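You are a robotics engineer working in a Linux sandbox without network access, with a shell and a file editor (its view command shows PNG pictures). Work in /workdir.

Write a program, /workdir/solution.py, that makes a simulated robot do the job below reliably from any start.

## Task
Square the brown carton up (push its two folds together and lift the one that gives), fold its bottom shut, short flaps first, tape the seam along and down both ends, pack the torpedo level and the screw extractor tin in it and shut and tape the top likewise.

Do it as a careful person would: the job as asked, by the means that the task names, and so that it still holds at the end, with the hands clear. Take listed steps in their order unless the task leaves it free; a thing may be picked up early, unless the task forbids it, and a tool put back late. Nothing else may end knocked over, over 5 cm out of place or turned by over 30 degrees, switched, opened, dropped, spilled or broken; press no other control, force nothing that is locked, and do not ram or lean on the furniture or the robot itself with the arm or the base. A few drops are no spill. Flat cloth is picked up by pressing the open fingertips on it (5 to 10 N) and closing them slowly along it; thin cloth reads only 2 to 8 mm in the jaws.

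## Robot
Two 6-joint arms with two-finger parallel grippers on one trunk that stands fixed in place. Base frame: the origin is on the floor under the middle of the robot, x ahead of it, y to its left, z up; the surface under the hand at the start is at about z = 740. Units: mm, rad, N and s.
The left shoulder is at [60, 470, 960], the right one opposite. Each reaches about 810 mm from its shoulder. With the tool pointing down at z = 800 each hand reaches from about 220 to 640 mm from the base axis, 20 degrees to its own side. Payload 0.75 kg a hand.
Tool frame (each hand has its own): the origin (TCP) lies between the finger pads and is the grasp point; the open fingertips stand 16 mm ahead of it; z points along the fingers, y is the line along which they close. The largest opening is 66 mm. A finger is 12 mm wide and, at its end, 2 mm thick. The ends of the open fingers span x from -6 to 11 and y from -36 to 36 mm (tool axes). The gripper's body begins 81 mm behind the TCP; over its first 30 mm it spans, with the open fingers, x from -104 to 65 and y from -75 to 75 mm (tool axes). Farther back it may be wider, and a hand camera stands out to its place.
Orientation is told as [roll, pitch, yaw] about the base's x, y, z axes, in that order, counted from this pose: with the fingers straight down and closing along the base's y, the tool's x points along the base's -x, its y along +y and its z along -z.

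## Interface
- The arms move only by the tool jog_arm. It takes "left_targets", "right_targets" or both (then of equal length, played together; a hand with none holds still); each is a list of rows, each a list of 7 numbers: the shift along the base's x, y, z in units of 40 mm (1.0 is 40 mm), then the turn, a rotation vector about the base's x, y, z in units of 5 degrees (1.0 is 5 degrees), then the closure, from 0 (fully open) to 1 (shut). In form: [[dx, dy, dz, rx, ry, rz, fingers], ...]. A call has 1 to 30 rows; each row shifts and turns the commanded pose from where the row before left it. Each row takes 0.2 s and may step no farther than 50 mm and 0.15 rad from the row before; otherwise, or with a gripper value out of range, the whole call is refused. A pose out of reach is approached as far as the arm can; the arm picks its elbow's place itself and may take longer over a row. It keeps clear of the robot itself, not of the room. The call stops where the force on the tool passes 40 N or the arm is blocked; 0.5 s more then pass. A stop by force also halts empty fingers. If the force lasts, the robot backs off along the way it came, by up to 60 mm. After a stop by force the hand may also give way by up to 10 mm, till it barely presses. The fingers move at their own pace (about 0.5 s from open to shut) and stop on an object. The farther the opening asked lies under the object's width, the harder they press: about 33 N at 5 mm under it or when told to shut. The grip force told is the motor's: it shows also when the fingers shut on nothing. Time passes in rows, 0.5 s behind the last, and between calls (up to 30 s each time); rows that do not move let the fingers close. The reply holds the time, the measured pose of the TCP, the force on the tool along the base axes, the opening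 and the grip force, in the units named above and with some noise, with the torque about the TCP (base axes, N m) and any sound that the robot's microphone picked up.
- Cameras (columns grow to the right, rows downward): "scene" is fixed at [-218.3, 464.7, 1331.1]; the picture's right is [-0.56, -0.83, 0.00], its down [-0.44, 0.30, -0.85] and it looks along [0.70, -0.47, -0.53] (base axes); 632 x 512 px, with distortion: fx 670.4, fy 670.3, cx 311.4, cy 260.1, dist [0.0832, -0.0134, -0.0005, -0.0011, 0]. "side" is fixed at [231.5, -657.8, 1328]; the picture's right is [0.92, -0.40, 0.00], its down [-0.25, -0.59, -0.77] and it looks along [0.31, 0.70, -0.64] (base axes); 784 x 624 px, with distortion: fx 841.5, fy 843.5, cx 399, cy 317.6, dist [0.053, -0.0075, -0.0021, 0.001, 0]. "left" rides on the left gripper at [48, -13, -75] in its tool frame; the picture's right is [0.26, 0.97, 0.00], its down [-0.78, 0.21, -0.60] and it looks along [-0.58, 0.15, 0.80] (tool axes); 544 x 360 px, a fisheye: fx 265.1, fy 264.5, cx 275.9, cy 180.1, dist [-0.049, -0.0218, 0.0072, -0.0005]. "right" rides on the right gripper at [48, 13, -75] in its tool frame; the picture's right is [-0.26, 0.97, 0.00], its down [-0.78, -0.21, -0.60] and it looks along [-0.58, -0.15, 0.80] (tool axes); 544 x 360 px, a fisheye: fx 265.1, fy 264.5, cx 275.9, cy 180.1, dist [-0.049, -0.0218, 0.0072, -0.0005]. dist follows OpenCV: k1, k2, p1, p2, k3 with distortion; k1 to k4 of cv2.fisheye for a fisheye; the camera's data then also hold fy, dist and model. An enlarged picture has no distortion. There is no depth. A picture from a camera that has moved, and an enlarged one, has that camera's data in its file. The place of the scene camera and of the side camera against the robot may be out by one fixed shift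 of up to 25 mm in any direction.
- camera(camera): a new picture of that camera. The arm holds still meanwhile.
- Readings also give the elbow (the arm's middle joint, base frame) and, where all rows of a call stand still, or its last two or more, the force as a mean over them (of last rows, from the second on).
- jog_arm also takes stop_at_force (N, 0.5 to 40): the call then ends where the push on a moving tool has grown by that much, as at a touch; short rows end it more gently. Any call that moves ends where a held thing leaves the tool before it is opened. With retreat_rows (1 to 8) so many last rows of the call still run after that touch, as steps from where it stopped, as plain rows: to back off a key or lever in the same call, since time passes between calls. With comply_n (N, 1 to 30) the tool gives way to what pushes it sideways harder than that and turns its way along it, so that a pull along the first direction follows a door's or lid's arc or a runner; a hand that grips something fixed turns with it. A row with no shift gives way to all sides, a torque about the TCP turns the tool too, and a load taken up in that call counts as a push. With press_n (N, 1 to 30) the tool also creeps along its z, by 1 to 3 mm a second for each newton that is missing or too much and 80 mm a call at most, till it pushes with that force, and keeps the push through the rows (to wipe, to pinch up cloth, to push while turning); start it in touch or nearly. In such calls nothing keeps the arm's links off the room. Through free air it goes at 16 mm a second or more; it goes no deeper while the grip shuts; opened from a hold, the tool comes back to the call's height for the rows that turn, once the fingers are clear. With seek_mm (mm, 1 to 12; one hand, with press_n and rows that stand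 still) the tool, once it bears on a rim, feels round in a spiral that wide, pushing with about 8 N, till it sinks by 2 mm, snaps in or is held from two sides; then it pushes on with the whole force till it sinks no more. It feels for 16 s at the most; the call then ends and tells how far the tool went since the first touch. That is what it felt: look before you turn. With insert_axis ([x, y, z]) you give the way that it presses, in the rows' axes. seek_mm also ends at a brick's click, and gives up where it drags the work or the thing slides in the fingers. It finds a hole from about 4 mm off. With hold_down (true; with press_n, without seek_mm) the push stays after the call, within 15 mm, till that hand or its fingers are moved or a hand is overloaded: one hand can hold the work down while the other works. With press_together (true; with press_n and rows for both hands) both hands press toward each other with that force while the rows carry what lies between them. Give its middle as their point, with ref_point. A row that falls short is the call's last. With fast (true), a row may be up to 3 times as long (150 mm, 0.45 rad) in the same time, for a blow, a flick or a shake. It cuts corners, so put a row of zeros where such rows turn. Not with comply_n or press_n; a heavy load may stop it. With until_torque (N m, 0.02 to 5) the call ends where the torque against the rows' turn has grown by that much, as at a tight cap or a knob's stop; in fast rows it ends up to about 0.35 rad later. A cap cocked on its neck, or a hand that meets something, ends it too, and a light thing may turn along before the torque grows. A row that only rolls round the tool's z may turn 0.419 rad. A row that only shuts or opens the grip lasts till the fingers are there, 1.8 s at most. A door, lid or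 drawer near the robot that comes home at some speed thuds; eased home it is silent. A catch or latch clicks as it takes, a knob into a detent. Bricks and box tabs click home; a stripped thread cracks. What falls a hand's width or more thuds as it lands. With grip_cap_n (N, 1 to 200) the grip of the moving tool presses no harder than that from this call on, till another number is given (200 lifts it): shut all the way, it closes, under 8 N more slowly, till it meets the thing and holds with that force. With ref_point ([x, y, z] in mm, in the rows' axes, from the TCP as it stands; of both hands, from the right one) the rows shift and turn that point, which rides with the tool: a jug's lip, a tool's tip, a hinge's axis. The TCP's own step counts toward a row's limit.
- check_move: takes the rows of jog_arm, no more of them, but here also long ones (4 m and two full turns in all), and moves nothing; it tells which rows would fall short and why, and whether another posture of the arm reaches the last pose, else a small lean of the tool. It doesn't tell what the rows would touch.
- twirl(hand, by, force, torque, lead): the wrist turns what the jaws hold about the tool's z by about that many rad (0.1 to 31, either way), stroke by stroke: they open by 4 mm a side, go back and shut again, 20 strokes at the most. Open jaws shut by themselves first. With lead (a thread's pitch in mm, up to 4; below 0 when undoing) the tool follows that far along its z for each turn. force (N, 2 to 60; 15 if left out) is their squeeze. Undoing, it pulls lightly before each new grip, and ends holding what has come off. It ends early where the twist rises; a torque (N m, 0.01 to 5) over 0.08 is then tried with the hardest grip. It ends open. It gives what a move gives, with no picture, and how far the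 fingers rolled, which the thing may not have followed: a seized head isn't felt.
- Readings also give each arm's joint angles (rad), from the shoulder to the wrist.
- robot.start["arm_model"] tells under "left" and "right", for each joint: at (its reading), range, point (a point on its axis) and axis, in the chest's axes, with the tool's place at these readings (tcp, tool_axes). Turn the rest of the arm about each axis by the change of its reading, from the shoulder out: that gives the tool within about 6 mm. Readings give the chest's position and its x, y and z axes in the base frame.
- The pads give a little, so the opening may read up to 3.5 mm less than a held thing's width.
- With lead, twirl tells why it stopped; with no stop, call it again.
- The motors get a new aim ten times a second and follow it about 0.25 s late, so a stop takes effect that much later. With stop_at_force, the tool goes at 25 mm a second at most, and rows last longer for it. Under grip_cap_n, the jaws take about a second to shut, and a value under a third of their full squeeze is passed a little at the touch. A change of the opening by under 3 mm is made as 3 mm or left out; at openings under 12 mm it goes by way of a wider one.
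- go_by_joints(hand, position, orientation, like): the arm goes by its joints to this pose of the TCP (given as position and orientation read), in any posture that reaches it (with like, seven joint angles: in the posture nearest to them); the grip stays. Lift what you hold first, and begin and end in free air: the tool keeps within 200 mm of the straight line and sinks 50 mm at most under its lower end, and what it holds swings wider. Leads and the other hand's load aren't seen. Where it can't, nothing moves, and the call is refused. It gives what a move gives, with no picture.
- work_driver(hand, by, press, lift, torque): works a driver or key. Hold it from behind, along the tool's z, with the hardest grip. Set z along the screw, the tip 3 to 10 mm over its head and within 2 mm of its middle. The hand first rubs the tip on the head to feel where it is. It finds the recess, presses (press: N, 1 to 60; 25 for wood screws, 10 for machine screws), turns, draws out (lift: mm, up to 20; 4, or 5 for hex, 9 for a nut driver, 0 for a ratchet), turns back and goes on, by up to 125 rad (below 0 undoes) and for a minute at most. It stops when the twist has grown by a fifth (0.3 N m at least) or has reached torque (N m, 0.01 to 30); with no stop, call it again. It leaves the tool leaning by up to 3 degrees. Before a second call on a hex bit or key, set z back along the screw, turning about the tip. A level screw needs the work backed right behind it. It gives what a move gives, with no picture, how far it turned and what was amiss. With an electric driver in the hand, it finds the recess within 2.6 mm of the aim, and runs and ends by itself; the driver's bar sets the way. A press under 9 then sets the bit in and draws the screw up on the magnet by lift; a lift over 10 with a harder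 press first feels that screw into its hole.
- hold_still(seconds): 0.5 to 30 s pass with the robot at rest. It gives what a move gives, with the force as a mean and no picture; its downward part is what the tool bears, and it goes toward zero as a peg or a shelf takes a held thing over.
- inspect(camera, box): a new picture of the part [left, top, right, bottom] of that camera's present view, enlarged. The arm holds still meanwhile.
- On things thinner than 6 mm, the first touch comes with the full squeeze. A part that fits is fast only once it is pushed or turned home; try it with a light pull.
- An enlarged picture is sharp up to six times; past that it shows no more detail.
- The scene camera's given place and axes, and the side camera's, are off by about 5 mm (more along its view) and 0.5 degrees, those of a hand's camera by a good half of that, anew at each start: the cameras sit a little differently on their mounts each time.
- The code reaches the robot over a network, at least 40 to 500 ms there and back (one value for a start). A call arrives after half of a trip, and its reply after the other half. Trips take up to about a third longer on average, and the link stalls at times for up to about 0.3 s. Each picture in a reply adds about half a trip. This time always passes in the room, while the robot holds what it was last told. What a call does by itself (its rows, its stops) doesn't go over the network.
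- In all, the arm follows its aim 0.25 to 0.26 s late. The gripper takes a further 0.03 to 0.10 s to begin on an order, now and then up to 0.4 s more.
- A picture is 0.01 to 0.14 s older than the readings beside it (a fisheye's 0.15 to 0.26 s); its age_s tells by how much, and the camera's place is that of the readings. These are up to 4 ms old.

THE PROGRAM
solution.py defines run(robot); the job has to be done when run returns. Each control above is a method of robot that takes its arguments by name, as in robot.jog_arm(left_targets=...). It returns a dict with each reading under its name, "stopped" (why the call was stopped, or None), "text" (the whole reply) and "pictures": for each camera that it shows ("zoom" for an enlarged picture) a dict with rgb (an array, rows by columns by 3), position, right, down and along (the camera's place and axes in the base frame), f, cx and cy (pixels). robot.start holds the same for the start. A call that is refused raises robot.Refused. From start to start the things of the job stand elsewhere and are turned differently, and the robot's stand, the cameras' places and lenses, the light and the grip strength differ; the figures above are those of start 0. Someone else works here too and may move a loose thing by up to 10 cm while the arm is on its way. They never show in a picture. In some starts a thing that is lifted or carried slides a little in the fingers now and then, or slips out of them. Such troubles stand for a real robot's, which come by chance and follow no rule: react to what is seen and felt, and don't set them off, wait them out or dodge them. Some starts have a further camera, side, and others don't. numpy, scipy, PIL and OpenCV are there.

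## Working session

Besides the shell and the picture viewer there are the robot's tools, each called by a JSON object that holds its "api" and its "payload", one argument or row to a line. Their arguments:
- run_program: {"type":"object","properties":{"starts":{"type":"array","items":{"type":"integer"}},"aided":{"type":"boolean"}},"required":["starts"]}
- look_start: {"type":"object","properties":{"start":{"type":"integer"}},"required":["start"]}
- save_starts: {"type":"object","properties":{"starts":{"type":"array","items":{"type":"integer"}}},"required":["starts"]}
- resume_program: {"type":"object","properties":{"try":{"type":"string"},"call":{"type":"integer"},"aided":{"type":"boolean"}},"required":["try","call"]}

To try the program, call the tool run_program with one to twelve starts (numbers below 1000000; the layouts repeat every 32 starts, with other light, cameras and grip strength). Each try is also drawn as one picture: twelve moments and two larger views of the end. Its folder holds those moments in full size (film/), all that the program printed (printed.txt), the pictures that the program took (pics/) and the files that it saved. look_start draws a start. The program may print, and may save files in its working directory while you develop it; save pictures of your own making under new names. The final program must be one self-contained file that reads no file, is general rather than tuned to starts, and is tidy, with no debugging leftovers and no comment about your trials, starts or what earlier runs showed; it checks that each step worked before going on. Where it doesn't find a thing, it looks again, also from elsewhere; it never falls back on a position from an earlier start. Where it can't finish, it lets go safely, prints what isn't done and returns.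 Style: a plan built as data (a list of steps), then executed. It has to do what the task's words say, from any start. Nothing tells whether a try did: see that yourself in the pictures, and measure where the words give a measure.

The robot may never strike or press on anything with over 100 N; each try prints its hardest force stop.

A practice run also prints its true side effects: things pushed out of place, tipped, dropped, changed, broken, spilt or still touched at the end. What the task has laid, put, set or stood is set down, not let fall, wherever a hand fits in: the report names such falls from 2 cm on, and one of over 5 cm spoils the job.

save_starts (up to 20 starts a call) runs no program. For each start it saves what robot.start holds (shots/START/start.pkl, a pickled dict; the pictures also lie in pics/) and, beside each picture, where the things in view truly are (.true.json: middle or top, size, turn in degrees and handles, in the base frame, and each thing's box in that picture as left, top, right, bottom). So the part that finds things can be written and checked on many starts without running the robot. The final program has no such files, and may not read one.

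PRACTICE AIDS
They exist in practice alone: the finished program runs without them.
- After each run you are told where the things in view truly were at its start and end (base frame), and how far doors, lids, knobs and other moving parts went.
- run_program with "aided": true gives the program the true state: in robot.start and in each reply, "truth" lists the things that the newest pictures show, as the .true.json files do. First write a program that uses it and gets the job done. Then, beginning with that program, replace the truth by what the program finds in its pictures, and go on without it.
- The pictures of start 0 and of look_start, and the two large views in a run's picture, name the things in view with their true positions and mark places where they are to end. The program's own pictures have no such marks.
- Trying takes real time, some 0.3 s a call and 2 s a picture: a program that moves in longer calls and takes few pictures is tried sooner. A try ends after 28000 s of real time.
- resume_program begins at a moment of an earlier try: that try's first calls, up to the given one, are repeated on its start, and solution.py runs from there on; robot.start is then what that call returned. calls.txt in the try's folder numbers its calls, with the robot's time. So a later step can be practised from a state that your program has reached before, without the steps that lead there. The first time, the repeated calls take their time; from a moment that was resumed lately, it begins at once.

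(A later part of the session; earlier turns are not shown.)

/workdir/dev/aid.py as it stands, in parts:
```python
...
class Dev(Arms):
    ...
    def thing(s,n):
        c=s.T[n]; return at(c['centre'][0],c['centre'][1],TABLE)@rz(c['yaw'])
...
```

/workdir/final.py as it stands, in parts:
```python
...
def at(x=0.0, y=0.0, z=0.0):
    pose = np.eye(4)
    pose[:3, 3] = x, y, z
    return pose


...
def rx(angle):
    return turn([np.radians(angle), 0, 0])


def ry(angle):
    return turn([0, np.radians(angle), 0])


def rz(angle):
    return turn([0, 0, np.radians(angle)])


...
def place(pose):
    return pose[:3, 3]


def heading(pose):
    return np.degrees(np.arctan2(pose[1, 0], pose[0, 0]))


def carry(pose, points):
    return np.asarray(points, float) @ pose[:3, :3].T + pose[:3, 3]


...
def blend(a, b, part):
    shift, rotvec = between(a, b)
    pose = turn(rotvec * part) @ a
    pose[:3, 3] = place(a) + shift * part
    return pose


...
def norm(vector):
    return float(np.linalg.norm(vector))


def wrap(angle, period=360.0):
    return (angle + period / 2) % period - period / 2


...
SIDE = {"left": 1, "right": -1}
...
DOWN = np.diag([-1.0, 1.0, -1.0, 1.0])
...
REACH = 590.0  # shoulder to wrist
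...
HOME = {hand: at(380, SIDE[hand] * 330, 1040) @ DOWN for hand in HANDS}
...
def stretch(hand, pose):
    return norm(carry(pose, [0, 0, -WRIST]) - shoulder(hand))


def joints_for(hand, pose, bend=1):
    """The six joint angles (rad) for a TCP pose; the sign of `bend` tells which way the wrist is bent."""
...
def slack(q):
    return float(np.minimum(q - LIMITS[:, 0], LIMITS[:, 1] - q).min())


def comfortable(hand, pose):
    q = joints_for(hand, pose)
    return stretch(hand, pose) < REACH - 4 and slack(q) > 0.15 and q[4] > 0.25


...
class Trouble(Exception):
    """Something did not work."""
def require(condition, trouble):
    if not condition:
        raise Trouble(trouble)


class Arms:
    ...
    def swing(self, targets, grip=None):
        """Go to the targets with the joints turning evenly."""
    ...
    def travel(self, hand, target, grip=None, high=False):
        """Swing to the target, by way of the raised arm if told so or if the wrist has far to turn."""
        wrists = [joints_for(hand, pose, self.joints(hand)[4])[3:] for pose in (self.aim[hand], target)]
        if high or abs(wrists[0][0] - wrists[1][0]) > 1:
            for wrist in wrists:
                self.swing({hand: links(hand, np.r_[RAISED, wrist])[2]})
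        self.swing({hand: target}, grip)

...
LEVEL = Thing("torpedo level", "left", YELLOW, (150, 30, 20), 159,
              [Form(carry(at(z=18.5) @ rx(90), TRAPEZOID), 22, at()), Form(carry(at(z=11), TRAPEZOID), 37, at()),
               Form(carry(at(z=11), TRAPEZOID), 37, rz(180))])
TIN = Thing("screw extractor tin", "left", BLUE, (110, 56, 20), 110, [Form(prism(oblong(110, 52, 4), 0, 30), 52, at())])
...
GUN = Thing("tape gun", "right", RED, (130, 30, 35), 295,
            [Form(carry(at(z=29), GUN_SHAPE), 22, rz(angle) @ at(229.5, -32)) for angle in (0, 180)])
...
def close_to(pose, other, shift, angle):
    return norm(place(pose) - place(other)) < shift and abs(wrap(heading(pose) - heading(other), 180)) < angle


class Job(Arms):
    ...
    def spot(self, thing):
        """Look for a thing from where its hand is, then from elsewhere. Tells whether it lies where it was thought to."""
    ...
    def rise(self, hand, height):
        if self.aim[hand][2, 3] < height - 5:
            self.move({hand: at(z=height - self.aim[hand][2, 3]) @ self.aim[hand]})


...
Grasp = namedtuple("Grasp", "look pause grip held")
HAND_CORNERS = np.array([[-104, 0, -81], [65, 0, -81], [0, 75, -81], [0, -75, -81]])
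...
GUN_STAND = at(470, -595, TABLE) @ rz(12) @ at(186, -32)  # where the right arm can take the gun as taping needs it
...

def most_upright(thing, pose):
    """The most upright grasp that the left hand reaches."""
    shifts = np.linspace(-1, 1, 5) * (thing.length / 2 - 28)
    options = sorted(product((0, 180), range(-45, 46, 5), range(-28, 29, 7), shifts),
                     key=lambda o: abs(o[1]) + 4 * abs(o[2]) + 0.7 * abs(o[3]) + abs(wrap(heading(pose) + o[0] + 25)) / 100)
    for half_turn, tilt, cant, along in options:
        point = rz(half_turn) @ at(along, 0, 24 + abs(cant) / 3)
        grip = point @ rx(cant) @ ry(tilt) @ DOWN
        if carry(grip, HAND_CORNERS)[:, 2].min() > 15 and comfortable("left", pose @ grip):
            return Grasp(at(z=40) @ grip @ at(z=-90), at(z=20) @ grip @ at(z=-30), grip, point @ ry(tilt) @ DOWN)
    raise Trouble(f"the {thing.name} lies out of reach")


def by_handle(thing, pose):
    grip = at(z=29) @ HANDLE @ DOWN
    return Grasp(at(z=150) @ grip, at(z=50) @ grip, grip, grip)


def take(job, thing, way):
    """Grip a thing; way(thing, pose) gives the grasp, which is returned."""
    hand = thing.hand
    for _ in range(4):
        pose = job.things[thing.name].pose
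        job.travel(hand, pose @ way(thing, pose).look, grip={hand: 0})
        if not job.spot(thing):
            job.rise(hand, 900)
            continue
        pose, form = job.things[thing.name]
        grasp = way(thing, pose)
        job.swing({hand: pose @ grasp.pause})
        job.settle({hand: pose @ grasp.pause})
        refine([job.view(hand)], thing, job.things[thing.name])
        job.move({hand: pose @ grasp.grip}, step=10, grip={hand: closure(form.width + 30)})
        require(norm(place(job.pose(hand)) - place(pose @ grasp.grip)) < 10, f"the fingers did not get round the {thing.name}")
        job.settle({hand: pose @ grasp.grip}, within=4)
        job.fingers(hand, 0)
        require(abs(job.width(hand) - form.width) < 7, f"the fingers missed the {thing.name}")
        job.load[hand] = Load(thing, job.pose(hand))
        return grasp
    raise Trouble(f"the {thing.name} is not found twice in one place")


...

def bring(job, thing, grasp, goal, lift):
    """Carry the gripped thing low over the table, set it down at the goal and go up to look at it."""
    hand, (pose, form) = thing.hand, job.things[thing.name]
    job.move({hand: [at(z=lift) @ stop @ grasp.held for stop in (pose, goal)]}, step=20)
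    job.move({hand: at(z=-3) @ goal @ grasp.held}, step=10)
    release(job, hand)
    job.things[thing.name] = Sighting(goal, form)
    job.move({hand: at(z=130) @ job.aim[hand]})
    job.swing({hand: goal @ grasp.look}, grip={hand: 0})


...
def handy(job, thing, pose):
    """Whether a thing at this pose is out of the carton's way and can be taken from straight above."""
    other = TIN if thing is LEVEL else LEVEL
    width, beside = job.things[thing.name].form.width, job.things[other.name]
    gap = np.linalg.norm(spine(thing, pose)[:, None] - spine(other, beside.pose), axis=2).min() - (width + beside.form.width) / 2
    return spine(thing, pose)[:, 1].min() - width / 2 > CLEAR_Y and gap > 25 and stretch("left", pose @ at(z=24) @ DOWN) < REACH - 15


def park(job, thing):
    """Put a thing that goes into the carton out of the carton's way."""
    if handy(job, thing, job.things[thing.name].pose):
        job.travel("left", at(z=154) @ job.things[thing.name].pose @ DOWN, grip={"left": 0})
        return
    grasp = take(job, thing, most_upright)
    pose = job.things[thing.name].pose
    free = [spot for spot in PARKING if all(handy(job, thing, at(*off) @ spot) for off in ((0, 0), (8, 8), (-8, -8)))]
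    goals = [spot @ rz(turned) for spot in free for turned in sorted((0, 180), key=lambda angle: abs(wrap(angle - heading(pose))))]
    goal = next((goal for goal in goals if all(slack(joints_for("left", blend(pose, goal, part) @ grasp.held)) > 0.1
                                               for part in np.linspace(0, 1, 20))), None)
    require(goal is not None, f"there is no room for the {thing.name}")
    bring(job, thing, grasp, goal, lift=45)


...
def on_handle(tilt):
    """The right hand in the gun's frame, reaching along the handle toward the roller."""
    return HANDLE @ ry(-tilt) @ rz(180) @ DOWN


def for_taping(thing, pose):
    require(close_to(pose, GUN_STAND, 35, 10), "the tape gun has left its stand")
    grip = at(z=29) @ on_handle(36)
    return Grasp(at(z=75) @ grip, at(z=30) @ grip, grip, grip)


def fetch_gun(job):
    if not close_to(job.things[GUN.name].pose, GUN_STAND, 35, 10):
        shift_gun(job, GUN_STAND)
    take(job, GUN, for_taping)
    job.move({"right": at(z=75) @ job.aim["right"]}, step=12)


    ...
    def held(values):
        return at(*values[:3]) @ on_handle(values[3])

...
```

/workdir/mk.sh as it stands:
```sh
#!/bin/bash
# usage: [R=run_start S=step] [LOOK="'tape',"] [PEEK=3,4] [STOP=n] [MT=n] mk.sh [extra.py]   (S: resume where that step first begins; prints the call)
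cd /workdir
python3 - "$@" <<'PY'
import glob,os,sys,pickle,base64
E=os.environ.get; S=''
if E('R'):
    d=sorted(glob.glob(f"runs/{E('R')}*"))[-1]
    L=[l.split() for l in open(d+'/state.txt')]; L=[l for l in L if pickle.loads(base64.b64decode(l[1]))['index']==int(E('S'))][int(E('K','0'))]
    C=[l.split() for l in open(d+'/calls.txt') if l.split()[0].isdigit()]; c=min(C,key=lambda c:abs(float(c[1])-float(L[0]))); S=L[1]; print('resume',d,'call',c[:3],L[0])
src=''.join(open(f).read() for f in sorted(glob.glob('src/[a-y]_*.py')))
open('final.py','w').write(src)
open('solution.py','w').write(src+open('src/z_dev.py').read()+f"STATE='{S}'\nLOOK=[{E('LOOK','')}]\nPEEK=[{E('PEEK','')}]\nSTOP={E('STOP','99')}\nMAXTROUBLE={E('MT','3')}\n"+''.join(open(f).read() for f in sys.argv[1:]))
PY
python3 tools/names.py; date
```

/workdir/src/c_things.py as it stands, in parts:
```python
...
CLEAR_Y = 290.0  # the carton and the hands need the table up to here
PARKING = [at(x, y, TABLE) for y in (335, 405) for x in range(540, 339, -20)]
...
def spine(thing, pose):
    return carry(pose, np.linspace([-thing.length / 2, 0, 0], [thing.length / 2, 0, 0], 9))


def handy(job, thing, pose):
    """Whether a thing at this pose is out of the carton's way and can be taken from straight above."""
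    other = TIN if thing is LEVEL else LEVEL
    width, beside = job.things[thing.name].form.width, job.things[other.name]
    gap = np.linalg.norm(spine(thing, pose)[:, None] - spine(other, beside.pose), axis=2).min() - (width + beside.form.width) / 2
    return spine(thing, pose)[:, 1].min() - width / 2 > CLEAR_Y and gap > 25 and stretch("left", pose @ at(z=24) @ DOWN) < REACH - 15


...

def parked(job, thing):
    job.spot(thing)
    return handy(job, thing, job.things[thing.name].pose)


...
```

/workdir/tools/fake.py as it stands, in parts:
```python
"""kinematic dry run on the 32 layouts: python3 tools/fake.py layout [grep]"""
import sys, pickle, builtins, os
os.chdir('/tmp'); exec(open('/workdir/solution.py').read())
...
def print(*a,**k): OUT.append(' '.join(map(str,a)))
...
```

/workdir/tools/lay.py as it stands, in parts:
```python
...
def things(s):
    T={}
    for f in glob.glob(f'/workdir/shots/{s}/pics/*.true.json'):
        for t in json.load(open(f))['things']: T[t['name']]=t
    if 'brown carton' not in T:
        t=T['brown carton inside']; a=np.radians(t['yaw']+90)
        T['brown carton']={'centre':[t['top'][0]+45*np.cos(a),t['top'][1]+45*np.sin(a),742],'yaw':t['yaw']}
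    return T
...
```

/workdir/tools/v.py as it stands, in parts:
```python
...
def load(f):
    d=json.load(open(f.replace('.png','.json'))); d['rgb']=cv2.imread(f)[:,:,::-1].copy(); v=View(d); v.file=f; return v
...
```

```bash
cd /workdir && python3 - <<'EOF'
p='src/c_things.py'; s=open(p).read()
a=s.index('def most_upright'); b=s.index('def by_handle')
s=s[:a]+'''def most_upright(thing, pose):
    """The most upright grasp that the thing's hand reaches, or None."""
    shifts = np.linspace(-1, 1, 5) * (thing.length / 2 - 28)
    options = sorted(product((0, 180), range(-45, 46, 5), range(-28, 29, 7), shifts),
                     key=lambda o: abs(o[1]) + 4 * abs(o[2]) + 0.7 * abs(o[3]) + abs(wrap(heading(pose) + o[0] + 25 * SIDE[thing.hand])) / 100)
    for half_turn, tilt, cant, along in options:
        point = rz(half_turn) @ at(along, 0, 24 + abs(cant) / 3)
        grip = point @ rx(cant) @ ry(tilt) @ DOWN
        if carry(grip, HAND_CORNERS)[:, 2].min() > 15 and comfortable(thing.hand, pose @ grip):
            return Grasp(at(z=40) @ grip @ at(z=-90), at(z=20) @ grip @ at(z=-30), grip, point @ ry(tilt) @ DOWN)
    return None


'''+s[b:]
s=s.replace('''        pose = job.things[thing.name].pose
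        job.travel(hand, pose @ way(thing, pose).look, grip={hand: 0})
        if not job.spot(thing):
            job.rise(hand, 900)
            continue
        pose, form = job.things[thing.name]
        grasp = way(thing, pose)
''','''        pose, _, grasp = planned()
        job.travel(hand, pose @ grasp.look, grip={hand: 0})
        if not job.spot(thing):
            job.rise(hand, 900)
            continue
        pose, form, grasp = planned()
''').replace('''    """Grip a thing; way(thing, pose) gives the grasp, which is returned."""
    hand = thing.hand
''','''    """Grip a thing; way(thing, pose) gives the grasp, which is returned."""
    def planned():
        pose, form = job.things[thing.name]
        grasp = way(thing, pose)
        require(grasp is not None, f"the {thing.name} can't be gripped where it lies")
        return pose, form, grasp

    hand = thing.hand
''')
s=s.replace('''def bring(job, thing, grasp, goal, lift):''','''def route(pose, goal):
    """Poses of a thing on its way to the goal; it turns only late."""
    return [at(*(place(goal) - place(pose)) * (part - part ** 3)) @ blend(pose, goal, part ** 3) for part in np.linspace(0, 1, 9)]


def bring(job, thing, grasp, goal, lift):''').replace("[at(z=lift) @ stop @ grasp.held for stop in (pose, goal)]","[at(z=lift) @ stop @ grasp.held for stop in route(pose, goal)]")
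s=s.replace('''    grasp = take(job, thing, most_upright)
    pose = job.things[thing.name].pose
''','''    if most_upright(thing, job.things[thing.name].pose) is None:
        helped = thing._replace(hand="right")
        grasp = take(job, helped, most_upright)
        bring(job, helped, grasp, at(-72, 35) @ job.things[thing.name].pose, lift=15)
        job.swing({"right": HOME["right"]})
    grasp = take(job, thing, most_upright)
    pose = job.things[thing.name].pose
''').replace('''    goal = next((goal for goal in goals if all(slack(joints_for("left", blend(pose, goal, part) @ grasp.held)) > 0.1
                                               for part in np.linspace(0, 1, 20))), None)
''','''    goal = next((goal for goal in goals if all(comfortable("left", stop @ grasp.held) for stop in route(pose, goal)[3:])), None)
''')
open(p,'w').write(s)
p='src/e_tape.py'; s=open(p).read()
s=s.replace('''    require(close_to(pose, GUN_STAND, 35, 10), "the tape gun has left its stand")
    grip = at(z=29) @ on_handle(36)
    return Grasp(at(z=75) @ grip, at(z=30) @ grip, grip, grip)
''','''    grip = at(z=29) @ on_handle(36)
    return Grasp(at(z=75) @ grip, at(z=30) @ grip, grip, grip) if close_to(pose, GUN_STAND, 35, 10) else None
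''').replace("    if not close_to(job.things[GUN.name].pose, GUN_STAND, 35, 10):","    if for_taping(GUN, job.things[GUN.name].pose) is None:")
open(p,'w').write(s)
p='src/d_carton.py'; s=open(p).read()
s=s.replace('''    grasp = take(job, thing, most_upright)
    require(norm(place(grasp.grip)[:2]) < 5 and grasp.grip[2, 2] < -0.99, f"the {thing.name} does not lie handy")
''','''    if not handy(job, thing, job.things[thing.name].pose):
        park(job, thing)
    take(job, thing, lambda thing, pose: most_upright(thing, pose) if handy(job, thing, pose) else None)
''')
open(p,'w').write(s)
p='tools/fake.py'; s=open(p).read()
s=s.replace("import sys, pickle, builtins, os","import sys, pickle, builtins, os, warnings; warnings.simplefilter('ignore')")
open(p,'w').write(s)
EOF
./mk.sh; STOP=7 python3 tools/fake.py $(seq -s, 0 31) q 2>&1 | cut -c1-150 | head -30; cat > /tmp/g.py <<'EOF'
exec(open('/workdir/final.py').read()); import pickle
L=pickle.load(open('/tmp/lay.pkl','rb'))
for n,l in L.items():
    for T in (LEVEL,TIN):
        g=most_upright(T,l[T.name])
        if g is None: print(n,T.name,None)
        elif g.grip[2,2]>-0.99: print(n,T.name[-5:],'along %d cant %d tilt %d'%(g.grip[0,3],np.degrees(np.arcsin(g.grip[2,1])),np.degrees(np.arcsin(g.held[2,0]))),end=' | ')
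EOF
python3 /tmp/g.py
```

```text
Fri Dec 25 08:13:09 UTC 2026
       9 park:16/bring:3 WARN {'left beyond': 35, 'left limit': '(27 73 16 -3 85 73)'}
       10 park:16/bring:3 WARN {'left beyond': 26, 'left limit': '(49 71 16 0 93 99)'}
       12 park:16/bring:3 WARN {'left beyond': 12, 'left limit': '(40 70 24 -26 70 61)'}
       14 park:16/bring:3 WARN {'left limit': '(12 14 137 176 6 -177)', 'left jump': '(35 61 54 31 38 -65)(14 13 139 -126 10 139)'}
       14 park:16/bring:7 WARN {'left jump': '(14 23 139 -153 18 166)(14 -2 136 -33 15 44)'}
15  2 park         there is no room for the screw extractor tin t= 25 | l  53..85      2..34     44..79    -65..23    484..565  | r                   
       20 park:16/bring:3 WARN {'left jump': '(23 61 54 38 50 -77)(14 14 138 -127 10 138)'}
       20 park:16/bring:7 WARN {'left jump': '(14 24 137 -153 17 165)(14 -1 134 -33 15 43)'}
       23 park:16/bring:3 WARN {'left beyond': 8}
       23 park:16/bring:7 WARN {'left jump': '(13 24 135 -150 15 162)(13 0 131 -29 16 39)'}
24  3 park         there is no room for the torpedo level t= 46 | l  53..74      1..30     30..70    -93..9     516..564  | r                         
       26 park:16/bring:3 WARN {'left beyond': 7}
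27  3 park         there is no room for the torpedo level t= 41 | l  51..88     -2..15     42..56    -61..13    474..569  | r                         
2 r tin along 0 cant 0 tilt -14 | 4 r tin along 0 cant 0 tilt -10 | 8 r tin along 13 cant 7 tilt -25 | 9 r tin along 0 cant -14 tilt -5 | 10 screw extractor tin None
12 r tin along -13 cant -14 tilt -29 | 14 r tin along 27 cant 7 tilt -35 | 15 r tin along 0 cant 0 tilt -35 | 16 r tin along -27 cant -7 tilt -39 | 18 r tin along 0 cant 0 tilt -14 | 20 r tin along 0 cant 0 tilt -35 | 21 r tin along 0 cant 0 tilt -20 | 23 r tin along 27 cant -14 tilt -35 | 24 level along -25 cant 28 tilt -29 | 26 r tin along 27 cant 7 tilt -20 | 27 level along 51 cant 14 tilt -25 | 27 r tin along 0 cant 0 tilt -10 | 31 r tin along 0 cant 0 tilt -14 | 
```

```bash
cd /workdir && python3 - <<'EOF'
p='src/c_things.py'; s=open(p).read()
a=s.index('def most_upright'); b=s.index('def by_handle')
s=s[:a]+'''def first_grasp(thing, pose, options):
    """The first grasp that the thing's hand reaches, or None; options are (tilt along it, cant across it, shift)."""
    turns = sorted((0, 180), key=lambda angle: abs(wrap(heading(pose) + angle + 25 * SIDE[thing.hand])))
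    for (tilt, cant, shift), half_turn in product(options, turns):
        point = rz(half_turn) @ at(shift, 0, 24 + abs(cant) / 3)
        grip = point @ rx(cant) @ ry(tilt) @ DOWN
        if carry(grip, HAND_CORNERS)[:, 2].min() > 15 and comfortable(thing.hand, pose @ grip):
            return Grasp(at(z=40) @ grip @ at(z=-90), at(z=20) @ grip @ at(z=-30), grip, point @ ry(tilt) @ DOWN)
    return None


def from_above(thing, pose):
    return first_grasp(thing, pose, [(0, 0, 0)])


def leaning(thing, pose):
    options = product(range(-45, 46, 5), range(-28, 29, 7), np.linspace(-1, 1, 5) * (thing.length / 2 - 28))
    return first_grasp(thing, pose, sorted(options, key=lambda option: np.abs(option) @ [1, 4, 0.7]))


'''+s[b:]
a=s.index('def route('); b=s.index('def bring(')
s=s[:a]+s[b:]
s=s.replace("for stop in route(pose, goal)]","for stop in (pose, goal)]")
a=s.index('def handy('); b=s.index('def parked(')
s=s[:a]+'''def roomy(job, thing, pose, margin=0):
    """Whether a thing at this pose is clear of the other one and can be taken from straight above."""
    other = TIN if thing.name == LEVEL.name else LEVEL
    width, beside = job.things[thing.name].form.width, job.things[other.name]
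    gap = np.linalg.norm(spine(thing, pose)[:, None] - spine(other, beside.pose), axis=2).min() - (width + beside.form.width) / 2
    return gap > 18 + margin and stretch("left", pose @ at(z=24) @ DOWN) < REACH - 10 - 2 * margin


def handy(job, thing, pose):
    return roomy(job, thing, pose) and spine(thing, pose)[:, 1].min() - job.things[thing.name].form.width / 2 > CLEAR_Y


def first_goal(job, thing, grasp, goals):
    """The first goal with room for the gripped thing to which the hand can carry it."""
    pose = job.things[thing.name].pose
    for goal in goals:
        way = [blend(pose, goal, part) @ grasp.held for part in np.linspace(0.2, 1, 9)]
        if roomy(job, thing, goal, margin=12) and all(comfortable(thing.hand, stop) for stop in way):
            return goal
    raise Trouble(f"there is no room for the {thing.name}")


def draw_near(job, thing):
    """Fetch a far thing, with whichever hand gets at it, to where the left hand can take it from above."""
    if leaning(thing, job.things[thing.name].pose) is None:
        thing = thing._replace(hand="right")
    grasp = take(job, thing, leaning)
    shifts = sorted(product(range(-240, 1, 15), range(0, 241, 15)), key=norm)
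    bring(job, thing, grasp, first_goal(job, thing, grasp, [at(*shift) @ job.things[thing.name].pose for shift in shifts]), lift=40)
    job.swing({"right": HOME["right"]})


def park(job, thing):
    """Put a thing that goes into the carton out of the carton's way."""
    if handy(job, thing, job.things[thing.name].pose):
        job.travel("left", at(z=154) @ job.things[thing.name].pose @ DOWN, grip={"left": 0})
        return
    if from_above(thing, job.things[thing.name].pose) is None:
        draw_near(job, thing)
    grasp = take(job, thing, from_above)
    turns = sorted((0, 180), key=lambda angle: abs(wrap(angle - heading(job.things[thing.name].pose))))
    bring(job, thing, grasp, first_goal(job, thing, grasp, [spot @ rz(angle) for spot in PARKING for angle in turns]), lift=45)


'''+s[b:]
open(p,'w').write(s)
p='src/d_carton.py'; s=open(p).read()
s=s.replace('''    if not handy(job, thing, job.things[thing.name].pose):
        park(job, thing)
    take(job, thing, lambda thing, pose: most_upright(thing, pose) if handy(job, thing, pose) else None)
''','''    if from_above(thing, job.things[thing.name].pose) is None:
        draw_near(job, thing)
    take(job, thing, from_above)
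''')
open(p,'w').write(s)
EOF
./mk.sh; STOP=7 python3 tools/fake.py $(seq -s, 0 31) q 2>&1 | cut -c1-150 | head -30;  LOOK="'tape','long_flaps','turn_over'" PEEK=1,5,6,7,12,16,17,22,24 MT=2 ./mk.sh
```

```text
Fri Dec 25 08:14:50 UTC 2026
       9 park:6/bring:3 WARN {'left beyond': 35, 'left limit': '(27 73 16 -3 85 74)'}
10  2 park         there is no room for the screw extractor tin t= 25 | l                                                       | r  54..91      0..5 
       12 park:6/bring:3 WARN {'left beyond': 12, 'left limit': '(40 70 24 -26 69 61)'}
       23 park:6/bring:3 WARN {'left beyond': 8, 'left limit': '(35 68 30 -32 65 68)'}
24  3 park         there is no room for the torpedo level t= 44 | l  53..74      1..30     30..70    -93..9     516..564  | r                         
       26 park:6/bring:3 WARN {'left beyond': 6}
       27 park:6/bring:3 WARN {'left beyond': 14, 'left limit': '(28 71 21 20 73 -56)'}
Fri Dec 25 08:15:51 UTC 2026
```

```bash
cd /workdir && python3 - <<'EOF'
p='src/c_things.py'; s=open(p).read()
s=s.replace("[at(z=lift) @ stop @ grasp.held for stop in (pose, goal)]","[at(z=lift) @ pose @ grasp.grip, at(z=lift) @ goal @ grasp.held]")
a=s.index('def roomy('); b=s.index('def parked(')
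s=s[:a]+'''def gap(job, thing, pose):
    """The room between a thing at this pose and the other one that goes into the carton."""
    other = TIN if thing.name == LEVEL.name else LEVEL
    width, beside = job.things[thing.name].form.width, job.things[other.name]
    return np.linalg.norm(spine(thing, pose)[:, None] - spine(other, beside.pose), axis=2).min() - (width + beside.form.width) / 2


def out_of_the_way(job, thing):
    pose, form = job.things[thing.name]
    return spine(thing, pose)[:, 1].min() - form.width / 2 > CLEAR_Y and gap(job, thing, pose) > 15 and from_above(thing, pose) is not None


def first_goal(job, thing, grasp, goals):
    """The first goal with room for the gripped thing to which the hand can carry it."""
    start = job.things[thing.name].pose @ grasp.grip
    for goal in goals:
        if gap(job, thing, goal) > 30 and all(comfortable(thing.hand, blend(start, goal @ grasp.held, part)) for part in np.linspace(0.3, 1, 8)):
            return goal
    raise Trouble(f"there is no room for the {thing.name}")


def take_from_above(job, thing):
    """Grip a thing with the left hand upright; a far one is first drawn near by whichever hand gets at it."""
    for _ in range(3):
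        if from_above(thing, job.things[thing.name].pose) is not None:
            break
        far = thing if leaning(thing, job.things[thing.name].pose) else thing._replace(hand="right")
        grasp, pose = take(job, far, leaning), job.things[thing.name].pose
        shifts = sorted(product(range(-210, 1, 15), range(0, 211, 15)),
                        key=lambda shift: norm(shift) + 4 * max(0, stretch("left", at(*shift, 24) @ pose @ DOWN) - 555))
        bring(job, far, grasp, first_goal(job, far, grasp, [at(*shift) @ pose for shift in shifts]), lift=40)
        job.spot(far)
        if far.hand == "right":
            job.swing({"right": HOME["right"]})
    return take(job, thing, from_above)


def park(job, thing):
    """Put a thing that goes into the carton out of the carton's way."""
    if out_of_the_way(job, thing):
        job.travel("left", at(z=154) @ job.things[thing.name].pose @ DOWN, grip={"left": 0})
        return
    grasp = take_from_above(job, thing)
    turns = sorted((0, 180), key=lambda angle: abs(wrap(angle - heading(job.things[thing.name].pose))))
    bring(job, thing, grasp, first_goal(job, thing, grasp, [spot @ rz(angle) for spot in PARKING for angle in turns]), lift=45)


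'''+s[b:]
s=s.replace("    return handy(job, thing, job.things[thing.name].pose)\n","    return out_of_the_way(job, thing)\n")
open(p,'w').write(s)
p='src/d_carton.py'; s=open(p).read()
s=s.replace('''    if from_above(thing, job.things[thing.name].pose) is None:
        draw_near(job, thing)
    take(job, thing, from_above)
''','''    take_from_above(job, thing)
''')
open(p,'w').write(s)
EOF
./mk.sh; STOP=7 python3 tools/fake.py $(seq -s, 0 31) q 2>&1 | cut -c1-150 | head -30;  LOOK="'tape','long_flaps','turn_over'" PEEK=1,5,6,7,12,16,17,22,24 MT=2 ./mk.sh
```

```text
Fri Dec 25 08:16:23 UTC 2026
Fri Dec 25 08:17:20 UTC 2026
```

{"api": "run_program", "payload": {
  "starts": [19,0,26,23],
  "aided": true
}}

```text
start 19: the program crashed; ended at 3 s after 2 calls; force stops 0; side effects: none; picture: runs/065_start19/film.png
truly, at the start (base frame, mm): brown carton middle [356.0, -142.0, 742.0], turned -91.0 degrees; torpedo level middle [343.0, 150.0, 759.0], turned -143.0 degrees; brown carton inside top [311.0, -141.0, 828.0], turned -91.0 degrees; screw extractor tin middle [520.0, 143.0, 755.0], turned -100.0 degrees; brown carton left wall middle [357.0, -106.0, 749.0], turned to 2.0 degrees (shut 90.0, open 0.0); brown carton left bottom flap middle [267.0, -105.0, 749.0], turned to 0.0 degrees (shut 90.0, open 0.0); brown carton front bottom flap middle [262.0, -140.0, 742.0], turned to 0.0 degrees (shut 90.0, open 0.0); brown carton left top flap middle [447.0, -108.0, 749.0], turned to 0.0 degrees (shut 90.0, open 0.0); brown carton front top flap middle [450.0, -143.0, 742.0], turned to 0.0 degrees (shut 90.0, open 0.0); brown carton back wall middle [353.0, -311.0, 752.0], turned to 178.0 degrees (shut 90.0, open 0.0); brown carton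 back bottom flap middle [259.0, -310.0, 752.0], turned to 0.0 degrees (shut 90.0, open 0.0); brown carton back top flap middle [447.0, -313.0, 752.0], turned to 0.0 degrees (shut 90.0, open 0.0); brown carton right wall middle [352.0, -347.0, 745.0], turned to 2.0 degrees (shut 90.0, open 0.0); brown carton right bottom flap middle [263.0, -345.0, 745.0], turned to -0.0 degrees (shut 90.0, open 0.0); brown carton right top flap middle [442.0, -348.0, 745.0], turned to -0.0 degrees (shut 90.0, open 0.0)
truly, at the end (base frame, mm): brown carton middle [356.0, -142.0, 742.0], turned -91.0 degrees; torpedo level middle [343.0, 150.0, 759.0], turned -143.0 degrees; brown carton inside top [311.0, -141.0, 828.0], turned -91.0 degrees; screw extractor tin middle [520.0, 143.0, 755.0], turned -100.0 degrees; brown carton left wall middle [357.0, -106.0, 749.0], turned to 2.0 degrees (shut 90.0, open 0.0); brown carton left top flap middle [447.0, -108.0, 749.0], turned to 0.0 degrees (shut 90.0, open 0.0); brown carton left bottom flap middle [267.0, -105.0, 749.0], turned to 0.0 degrees (shut 90.0, open 0.0); brown carton front top flap middle [450.0, -143.0, 742.0], turned to 0.0 degrees (shut 90.0, open 0.0); brown carton front bottom flap middle [262.0, -140.0, 742.0], turned to 0.0 degrees (shut 90.0, open 0.0); brown carton back wall middle [353.0, -311.0, 752.0], turned to 178.0 degrees (shut 90.0, open 0.0); brown carton back top flap middle [447.0, -313.0, 752.0], turned to 0.0 degrees (shut 90.0, open 0.0); brown carton back bottom flap middle [259.0, -310.0, 752.0], turned to 0.0 degrees (shut 90.0, open 0.0); brown carton right wall middle [352.0, -347.0, 745.0], turned to 2.0 degrees (shut 90.0, open 0.0); brown carton right top flap middle [442.0, -348.0,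 745.0], turned to -0.0 degrees (shut 90.0, open 0.0); brown carton right bottom flap middle [263.0, -345.0, 745.0], turned to -0.0 degrees (shut 90.0, open 0.0); leaflet middle [717.0, -166.0, 873.0], turned -95.0 degrees
truly, parts that move: brown carton left wall turns from 90 (shut) to 0 (open) degrees: 2 at the start, 2 to 2 on the way, 2 at the end; brown carton left bottom flap turns from 90 (shut) to 0 (open) degrees: 0 at the start, 0 to 0 on the way, 0 at the end; brown carton front bottom flap turns from 90 (shut) to 0 (open) degrees: 0 at the start, 0 to 0 on the way, 0 at the end; brown carton left top flap turns from 90 (shut) to 0 (open) degrees: 0 at the start, 0 to 0 on the way, 0 at the end; brown carton front top flap turns from 90 (shut) to 0 (open) degrees: 0 at the start, 0 to 0 on the way, 0 at the end; brown carton back wall turns from 90 (shut) to 0 (open) degrees: 178 at the start, 178 to 178 on the way, 178 at the end; brown carton back bottom flap turns from 90 (shut) to 0 (open) degrees: 0 at the start, 0 to 0 on the way, 0 at the end; brown carton back top flap turns from 90 (shut) to 0 (open) degrees: 0 at the start, 0 to 0 on the way, 0 at the end
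Traceback (most recent call last):
  File "solution.py", line 1523, in run
    print('END t=%.0f/%.0f troubles %d'%(JOB.reply['time_s'],time.time()-JOB.t0,JOB.troubles))
                                         ~~~~~~~~~^^^^^^^^^^
KeyError: 'time_s'

start 0: the program crashed; ended at 4 s after 2 calls; force stops 0; side effects: none; picture: runs/065_start0/film.png
truly, at the start (base frame, mm): brown carton middle [398.0, 5.0, 742.0], turned -86.0 degrees; torpedo level middle [363.0, 255.0, 759.0], turned -127.0 degrees; brown carton inside top [354.0, 2.0, 828.0], turned -86.0 degrees; screw extractor tin middle [561.0, 339.0, 755.0], turned -69.0 degrees; brown carton front bottom flap middle [305.0, -2.0, 742.0], turned to 0.0 degrees (shut 90.0, open 0.0); brown carton left bottom flap middle [306.0, 33.0, 749.0], turned to 0.0 degrees (shut 90.0, open 0.0); brown carton left wall middle [396.0, 40.0, 749.0], turned to 2.0 degrees (shut 90.0, open 0.0); brown carton back bottom flap middle [318.0, -172.0, 752.0], turned to 0.0 degrees (shut 90.0, open 0.0); brown carton back wall middle [412.0, -164.0, 752.0], turned to 178.0 degrees (shut 90.0, open 0.0); brown carton right bottom flap middle [325.0, -206.0, 745.0], turned to -0.0 degrees (shut 90.0, open 0.0); brown carton right wall middle [415.0, -200.0, 745.0], turned to 2.0 degrees (shut 90.0, open 0.0); brown carton front top flap middle [492.0, 12.0, 742.0], turned to 0.0 degrees (shut 90.0, open 0.0); brown carton left top flap middle [485.0, 47.0, 749.0], turned to 0.0 degrees (shut 90.0, open 0.0); brown carton back top flap middle [505.0, -157.0, 752.0], turned to 0.0 degrees (shut 90.0, open 0.0); brown carton right top flap middle [504.0, -192.0, 745.0], turned to -0.0 degrees (shut 90.0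, open 0.0); leaflet middle [723.0, -59.0, 873.0], turned -80.0 degrees
truly, at the end (base frame, mm): brown carton middle [398.0, 5.0, 742.0], turned -86.0 degrees; torpedo level middle [363.0, 255.0, 759.0], turned -127.0 degrees; brown carton inside top [354.0, 2.0, 828.0], turned -86.0 degrees; screw extractor tin middle [561.0, 339.0, 755.0], turned -69.0 degrees; brown carton left wall middle [396.0, 40.0, 749.0], turned to 2.0 degrees (shut 90.0, open 0.0); brown carton left bottom flap middle [306.0, 33.0, 749.0], turned to 0.0 degrees (shut 90.0, open 0.0); brown carton front bottom flap middle [305.0, -2.0, 742.0], turned to 0.0 degrees (shut 90.0, open 0.0); brown carton left top flap middle [485.0, 47.0, 749.0], turned to 0.0 degrees (shut 90.0, open 0.0); brown carton back bottom flap middle [318.0, -172.0, 752.0], turned to 0.0 degrees (shut 90.0, open 0.0); brown carton back wall middle [412.0, -164.0, 752.0], turned to 178.0 degrees (shut 90.0, open 0.0); brown carton right bottom flap middle [325.0, -206.0, 745.0], turned to -0.0 degrees (shut 90.0, open 0.0); brown carton right wall middle [415.0, -200.0, 745.0], turned to 2.0 degrees (shut 90.0, open 0.0); brown carton front top flap middle [492.0, 12.0, 742.0], turned to 0.0 degrees (shut 90.0, open 0.0); brown carton back top flap middle [505.0, -157.0, 752.0], turned to 0.0 degrees (shut 90.0, open 0.0); brown carton right top flap middle [504.0, -192.0, 745.0], turned to -0.0 degrees (shut 90.0, open 0.0); red tape gun middle [536.0, -440.0, 769.0], turned 1.0 degrees
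truly, parts that move: brown carton front bottom flap turns from 90 (shut) to 0 (open) degrees: 0 at the start, 0 to 0 on the way, 0 at the end; brown carton left bottom flap turns from 90 (shut) to 0 (open) degrees: 0 at the start, 0 to 0 on the way, 0 at the end; brown carton left wall turns from 90 (shut) to 0 (open) degrees: 2 at the start, 2 to 2 on the way, 2 at the end; brown carton back bottom flap turns from 90 (shut) to 0 (open) degrees: 0 at the start, 0 to 0 on the way, 0 at the end; brown carton back wall turns from 90 (shut) to 0 (open) degrees: 178 at the start, 178 to 178 on the way, 178 at the end; brown carton right bottom flap turns from 90 (shut) to 0 (open) degrees: -0 at the start, -0 to -0 on the way, -0 at the end; brown carton right wall turns from 90 (shut) to 0 (open) degrees: 2 at the start, 2 to 2 on the way, 2 at the end; brown carton front top flap turns from 90 (shut) to 0 (open) degrees: 0 at the start, 0 to 0 on the way, 0 at the end
Traceback (most recent call last):
  File "solution.py", line 1523, in run
    print('END t=%.0f/%.0f troubles %d'%(JOB.reply['time_s'],time.time()-JOB.t0,JOB.troubles))
                                         ~~~~~~~~~^^^^^^^^^^
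KeyError: 'time_s'

start 26: the program crashed; ended at 3 s after 2 calls; force stops 0; side effects: none; picture: runs/065_start26/film.png
truly, at the start (base frame, mm): brown carton middle [406.0, -239.0, 742.0], turned -95.0 degrees; torpedo level middle [286.0, -8.0, 759.0], turned 136.0 degrees; brown carton inside top [361.0, -235.0, 828.0], turned -95.0 degrees; screw extractor tin middle [533.0, 32.0, 755.0], turned 82.0 degrees; brown carton back wall middle [391.0, -408.0, 752.0], turned to 178.0 degrees (shut 90.0, open 0.0); brown carton back bottom flap middle [298.0, -400.0, 752.0], turned to 0.0 degrees (shut 90.0, open 0.0); brown carton right wall middle [388.0, -444.0, 745.0], turned to 2.0 degrees (shut 90.0, open 0.0); brown carton right bottom flap middle [299.0, -436.0, 745.0], turned to -0.0 degrees (shut 90.0, open 0.0); brown carton back top flap middle [485.0, -416.0, 752.0], turned to 0.0 degrees (shut 90.0, open 0.0); brown carton front bottom flap middle [312.0, -231.0, 742.0], turned to 0.0 degrees (shut 90.0, open 0.0); brown carton right top flap middle [478.0, -451.0, 745.0], turned to -0.0 degrees (shut 90.0, open 0.0); brown carton left wall middle [409.0, -204.0, 749.0], turned to 2.0 degrees (shut 90.0, open 0.0); brown carton left bottom flap middle [319.0, -197.0, 749.0], turned to 0.0 degrees (shut 90.0, open 0.0); brown carton front top flap middle [499.0, -247.0, 742.0], turned to 0.0 degrees (shut 90.0, open 0.0); brown carton left top flap middle [498.0, -212.0, 749.0], turned to 0.0 degrees (shut 90.0, open 0.0); red tape gun middle [309.0, -631.0, 769.0], turned 3.0 degrees
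truly, at the end (base frame, mm): brown carton middle [406.0, -239.0, 742.0], turned -95.0 degrees; torpedo level middle [286.0, -8.0, 759.0], turned 136.0 degrees; brown carton inside top [361.0, -235.0, 828.0], turned -95.0 degrees; screw extractor tin middle [533.0, 32.0, 755.0], turned 82.0 degrees; brown carton left bottom flap middle [319.0, -197.0, 749.0], turned to 0.0 degrees (shut 90.0, open 0.0); brown carton left wall middle [409.0, -204.0, 749.0], turned to 2.0 degrees (shut 90.0, open 0.0); brown carton front bottom flap middle [312.0, -231.0, 742.0], turned to 0.0 degrees (shut 90.0, open 0.0); brown carton left top flap middle [498.0, -212.0, 749.0], turned to 0.0 degrees (shut 90.0, open 0.0); brown carton front top flap middle [499.0, -247.0, 742.0], turned to 0.0 degrees (shut 90.0, open 0.0); brown carton back bottom flap middle [298.0, -400.0, 752.0], turned to 0.0 degrees (shut 90.0, open 0.0); brown carton back wall middle [391.0, -408.0, 752.0], turned to 178.0 degrees (shut 90.0, open 0.0); brown carton back top flap middle [485.0, -416.0, 752.0], turned to 0.0 degrees (shut 90.0, open 0.0); brown carton right bottom flap middle [299.0, -436.0, 745.0], turned to -0.0 degrees (shut 90.0, open 0.0); brown carton right wall middle [388.0, -444.0, 745.0], turned to 2.0 degrees (shut 90.0, open 0.0); brown carton right top flap middle [478.0, -451.0, 745.0], turned to -0.0 degrees (shut 90.0, open 0.0); leaflet middle [697.0, -312.0, 873.0], turned -88.0 degrees
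truly, parts that move: brown carton back wall turns from 90 (shut) to 0 (open) degrees: 178 at the start, 178 to 178 on the way, 178 at the end; brown carton back bottom flap turns from 90 (shut) to 0 (open) degrees: 0 at the start, 0 to 0 on the way, 0 at the end; brown carton right wall turns from 90 (shut) to 0 (open) degrees: 2 at the start, 2 to 2 on the way, 2 at the end; brown carton right bottom flap turns from 90 (shut) to 0 (open) degrees: -0 at the start, -0 to -0 on the way, -0 at the end; brown carton back top flap turns from 90 (shut) to 0 (open) degrees: 0 at the start, 0 to 0 on the way, 0 at the end; brown carton front bottom flap turns from 90 (shut) to 0 (open) degrees: 0 at the start, 0 to 0 on the way, 0 at the end; brown carton right top flap turns from 90 (shut) to 0 (open) degrees: -0 at the start, -0 to -0 on the way, -0 at the end; brown carton left wall turns from 90 (shut) to 0 (open) degrees: 2 at the start, 2 to 2 on the way, 2 at the end
Traceback (most recent call last):
  File "solution.py", line 1523, in run
    print('END t=%.0f/%.0f troubles %d'%(JOB.reply['time_s'],time.time()-JOB.t0,JOB.troubles))
                                         ~~~~~~~~~^^^^^^^^^^
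KeyError: 'time_s'

start 23: the program crashed; ended at 6 s after 2 calls; force stops 0; side effects: none; picture: runs/065_start23/film.png
truly, at the start (base frame, mm): brown carton middle [470.0, -65.0, 742.0], turned -90.0 degrees; torpedo level middle [383.0, 206.0, 759.0], turned -122.0 degrees; brown carton inside top [425.0, -65.0, 828.0], turned -90.0 degrees; screw extractor tin middle [679.0, 181.0, 755.0], turned -157.0 degrees; brown carton left bottom flap middle [380.0, -30.0, 749.0], turned to 0.0 degrees (shut 90.0, open 0.0); brown carton front bottom flap middle [376.0, -65.0, 742.0], turned to 0.0 degrees (shut 90.0, open 0.0); brown carton back bottom flap middle [376.0, -235.0, 752.0], turned to 0.0 degrees (shut 90.0, open 0.0); brown carton left wall middle [470.0, -30.0, 749.0], turned to 2.0 degrees (shut 90.0, open 0.0); brown carton right bottom flap middle [380.0, -270.0, 745.0], turned to -0.0 degrees (shut 90.0, open 0.0); brown carton back wall middle [470.0, -235.0, 752.0], turned to 178.0 degrees (shut 90.0, open 0.0); brown carton right wall middle [470.0, -270.0, 745.0], turned to 2.0 degrees (shut 90.0, open 0.0); brown carton left top flap middle [560.0, -30.0, 749.0], turned to 0.0 degrees (shut 90.0, open 0.0); brown carton front top flap middle [564.0, -65.0, 742.0], turned to 0.0 degrees (shut 90.0, open 0.0); brown carton back top flap middle [564.0, -235.0, 752.0], turned to 0.0 degrees (shut 90.0, open 0.0)
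truly, at the end (base frame, mm): brown carton middle [470.0, -65.0, 742.0], turned -90.0 degrees; torpedo level middle [383.0, 206.0, 759.0], turned -122.0 degrees; brown carton inside top [425.0, -65.0, 828.0], turned -90.0 degrees; screw extractor tin middle [679.0, 181.0, 755.0], turned -157.0 degrees; brown carton left bottom flap middle [380.0, -30.0, 749.0], turned to 0.0 degrees (shut 90.0, open 0.0); brown carton back bottom flap middle [376.0, -235.0, 752.0], turned to 0.0 degrees (shut 90.0, open 0.0); brown carton front bottom flap middle [376.0, -65.0, 742.0], turned to 0.0 degrees (shut 90.0, open 0.0); brown carton left wall middle [470.0, -30.0, 749.0], turned to 2.0 degrees (shut 90.0, open 0.0); brown carton right bottom flap middle [380.0, -270.0, 745.0], turned to -0.0 degrees (shut 90.0, open 0.0); brown carton back wall middle [470.0, -235.0, 752.0], turned to 178.0 degrees (shut 90.0, open 0.0); brown carton right wall middle [470.0, -270.0, 745.0], turned to 2.0 degrees (shut 90.0, open 0.0); brown carton left top flap middle [560.0, -30.0, 749.0], turned to 0.0 degrees (shut 90.0, open 0.0); brown carton back top flap middle [564.0, -235.0, 752.0], turned to 0.0 degrees (shut 90.0, open 0.0); brown carton front top flap middle [564.0, -65.0, 742.0], turned to 0.0 degrees (shut 90.0, open 0.0); brown carton right top flap middle [560.0, -270.0, 745.0], turned to -0.0 degrees (shut 90.0, open 0.0); red tape gun middle [514.0, -513.0, 769.0], turned 5.0 degrees
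truly, parts that move: brown carton left bottom flap turns from 90 (shut) to 0 (open) degrees: 0 at the start, 0 to 0 on the way, 0 at the end; brown carton front bottom flap turns from 90 (shut) to 0 (open) degrees: 0 at the start, 0 to 0 on the way, 0 at the end; brown carton back bottom flap turns from 90 (shut) to 0 (open) degrees: 0 at the start, 0 to 0 on the way, 0 at the end; brown carton left wall turns from 90 (shut) to 0 (open) degrees: 2 at the start, 2 to 2 on the way, 2 at the end; brown carton right bottom flap turns from 90 (shut) to 0 (open) degrees: -0 at the start, -0 to -0 on the way, -0 at the end; brown carton back wall turns from 90 (shut) to 0 (open) degrees: 178 at the start, 178 to 178 on the way, 178 at the end; brown carton right wall turns from 90 (shut) to 0 (open) degrees: 2 at the start, 2 to 2 on the way, 2 at the end; brown carton left top flap turns from 90 (shut) to 0 (open) degrees: 0 at the start, 0 to 0 on the way, 0 at the end
Traceback (most recent call last):
  File "solution.py", line 1523, in run
    print('END t=%.0f/%.0f troubles %d'%(JOB.reply['time_s'],time.time()-JOB.t0,JOB.troubles))
                                         ~~~~~~~~~^^^^^^^^^^
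KeyError: 'time_s'
```

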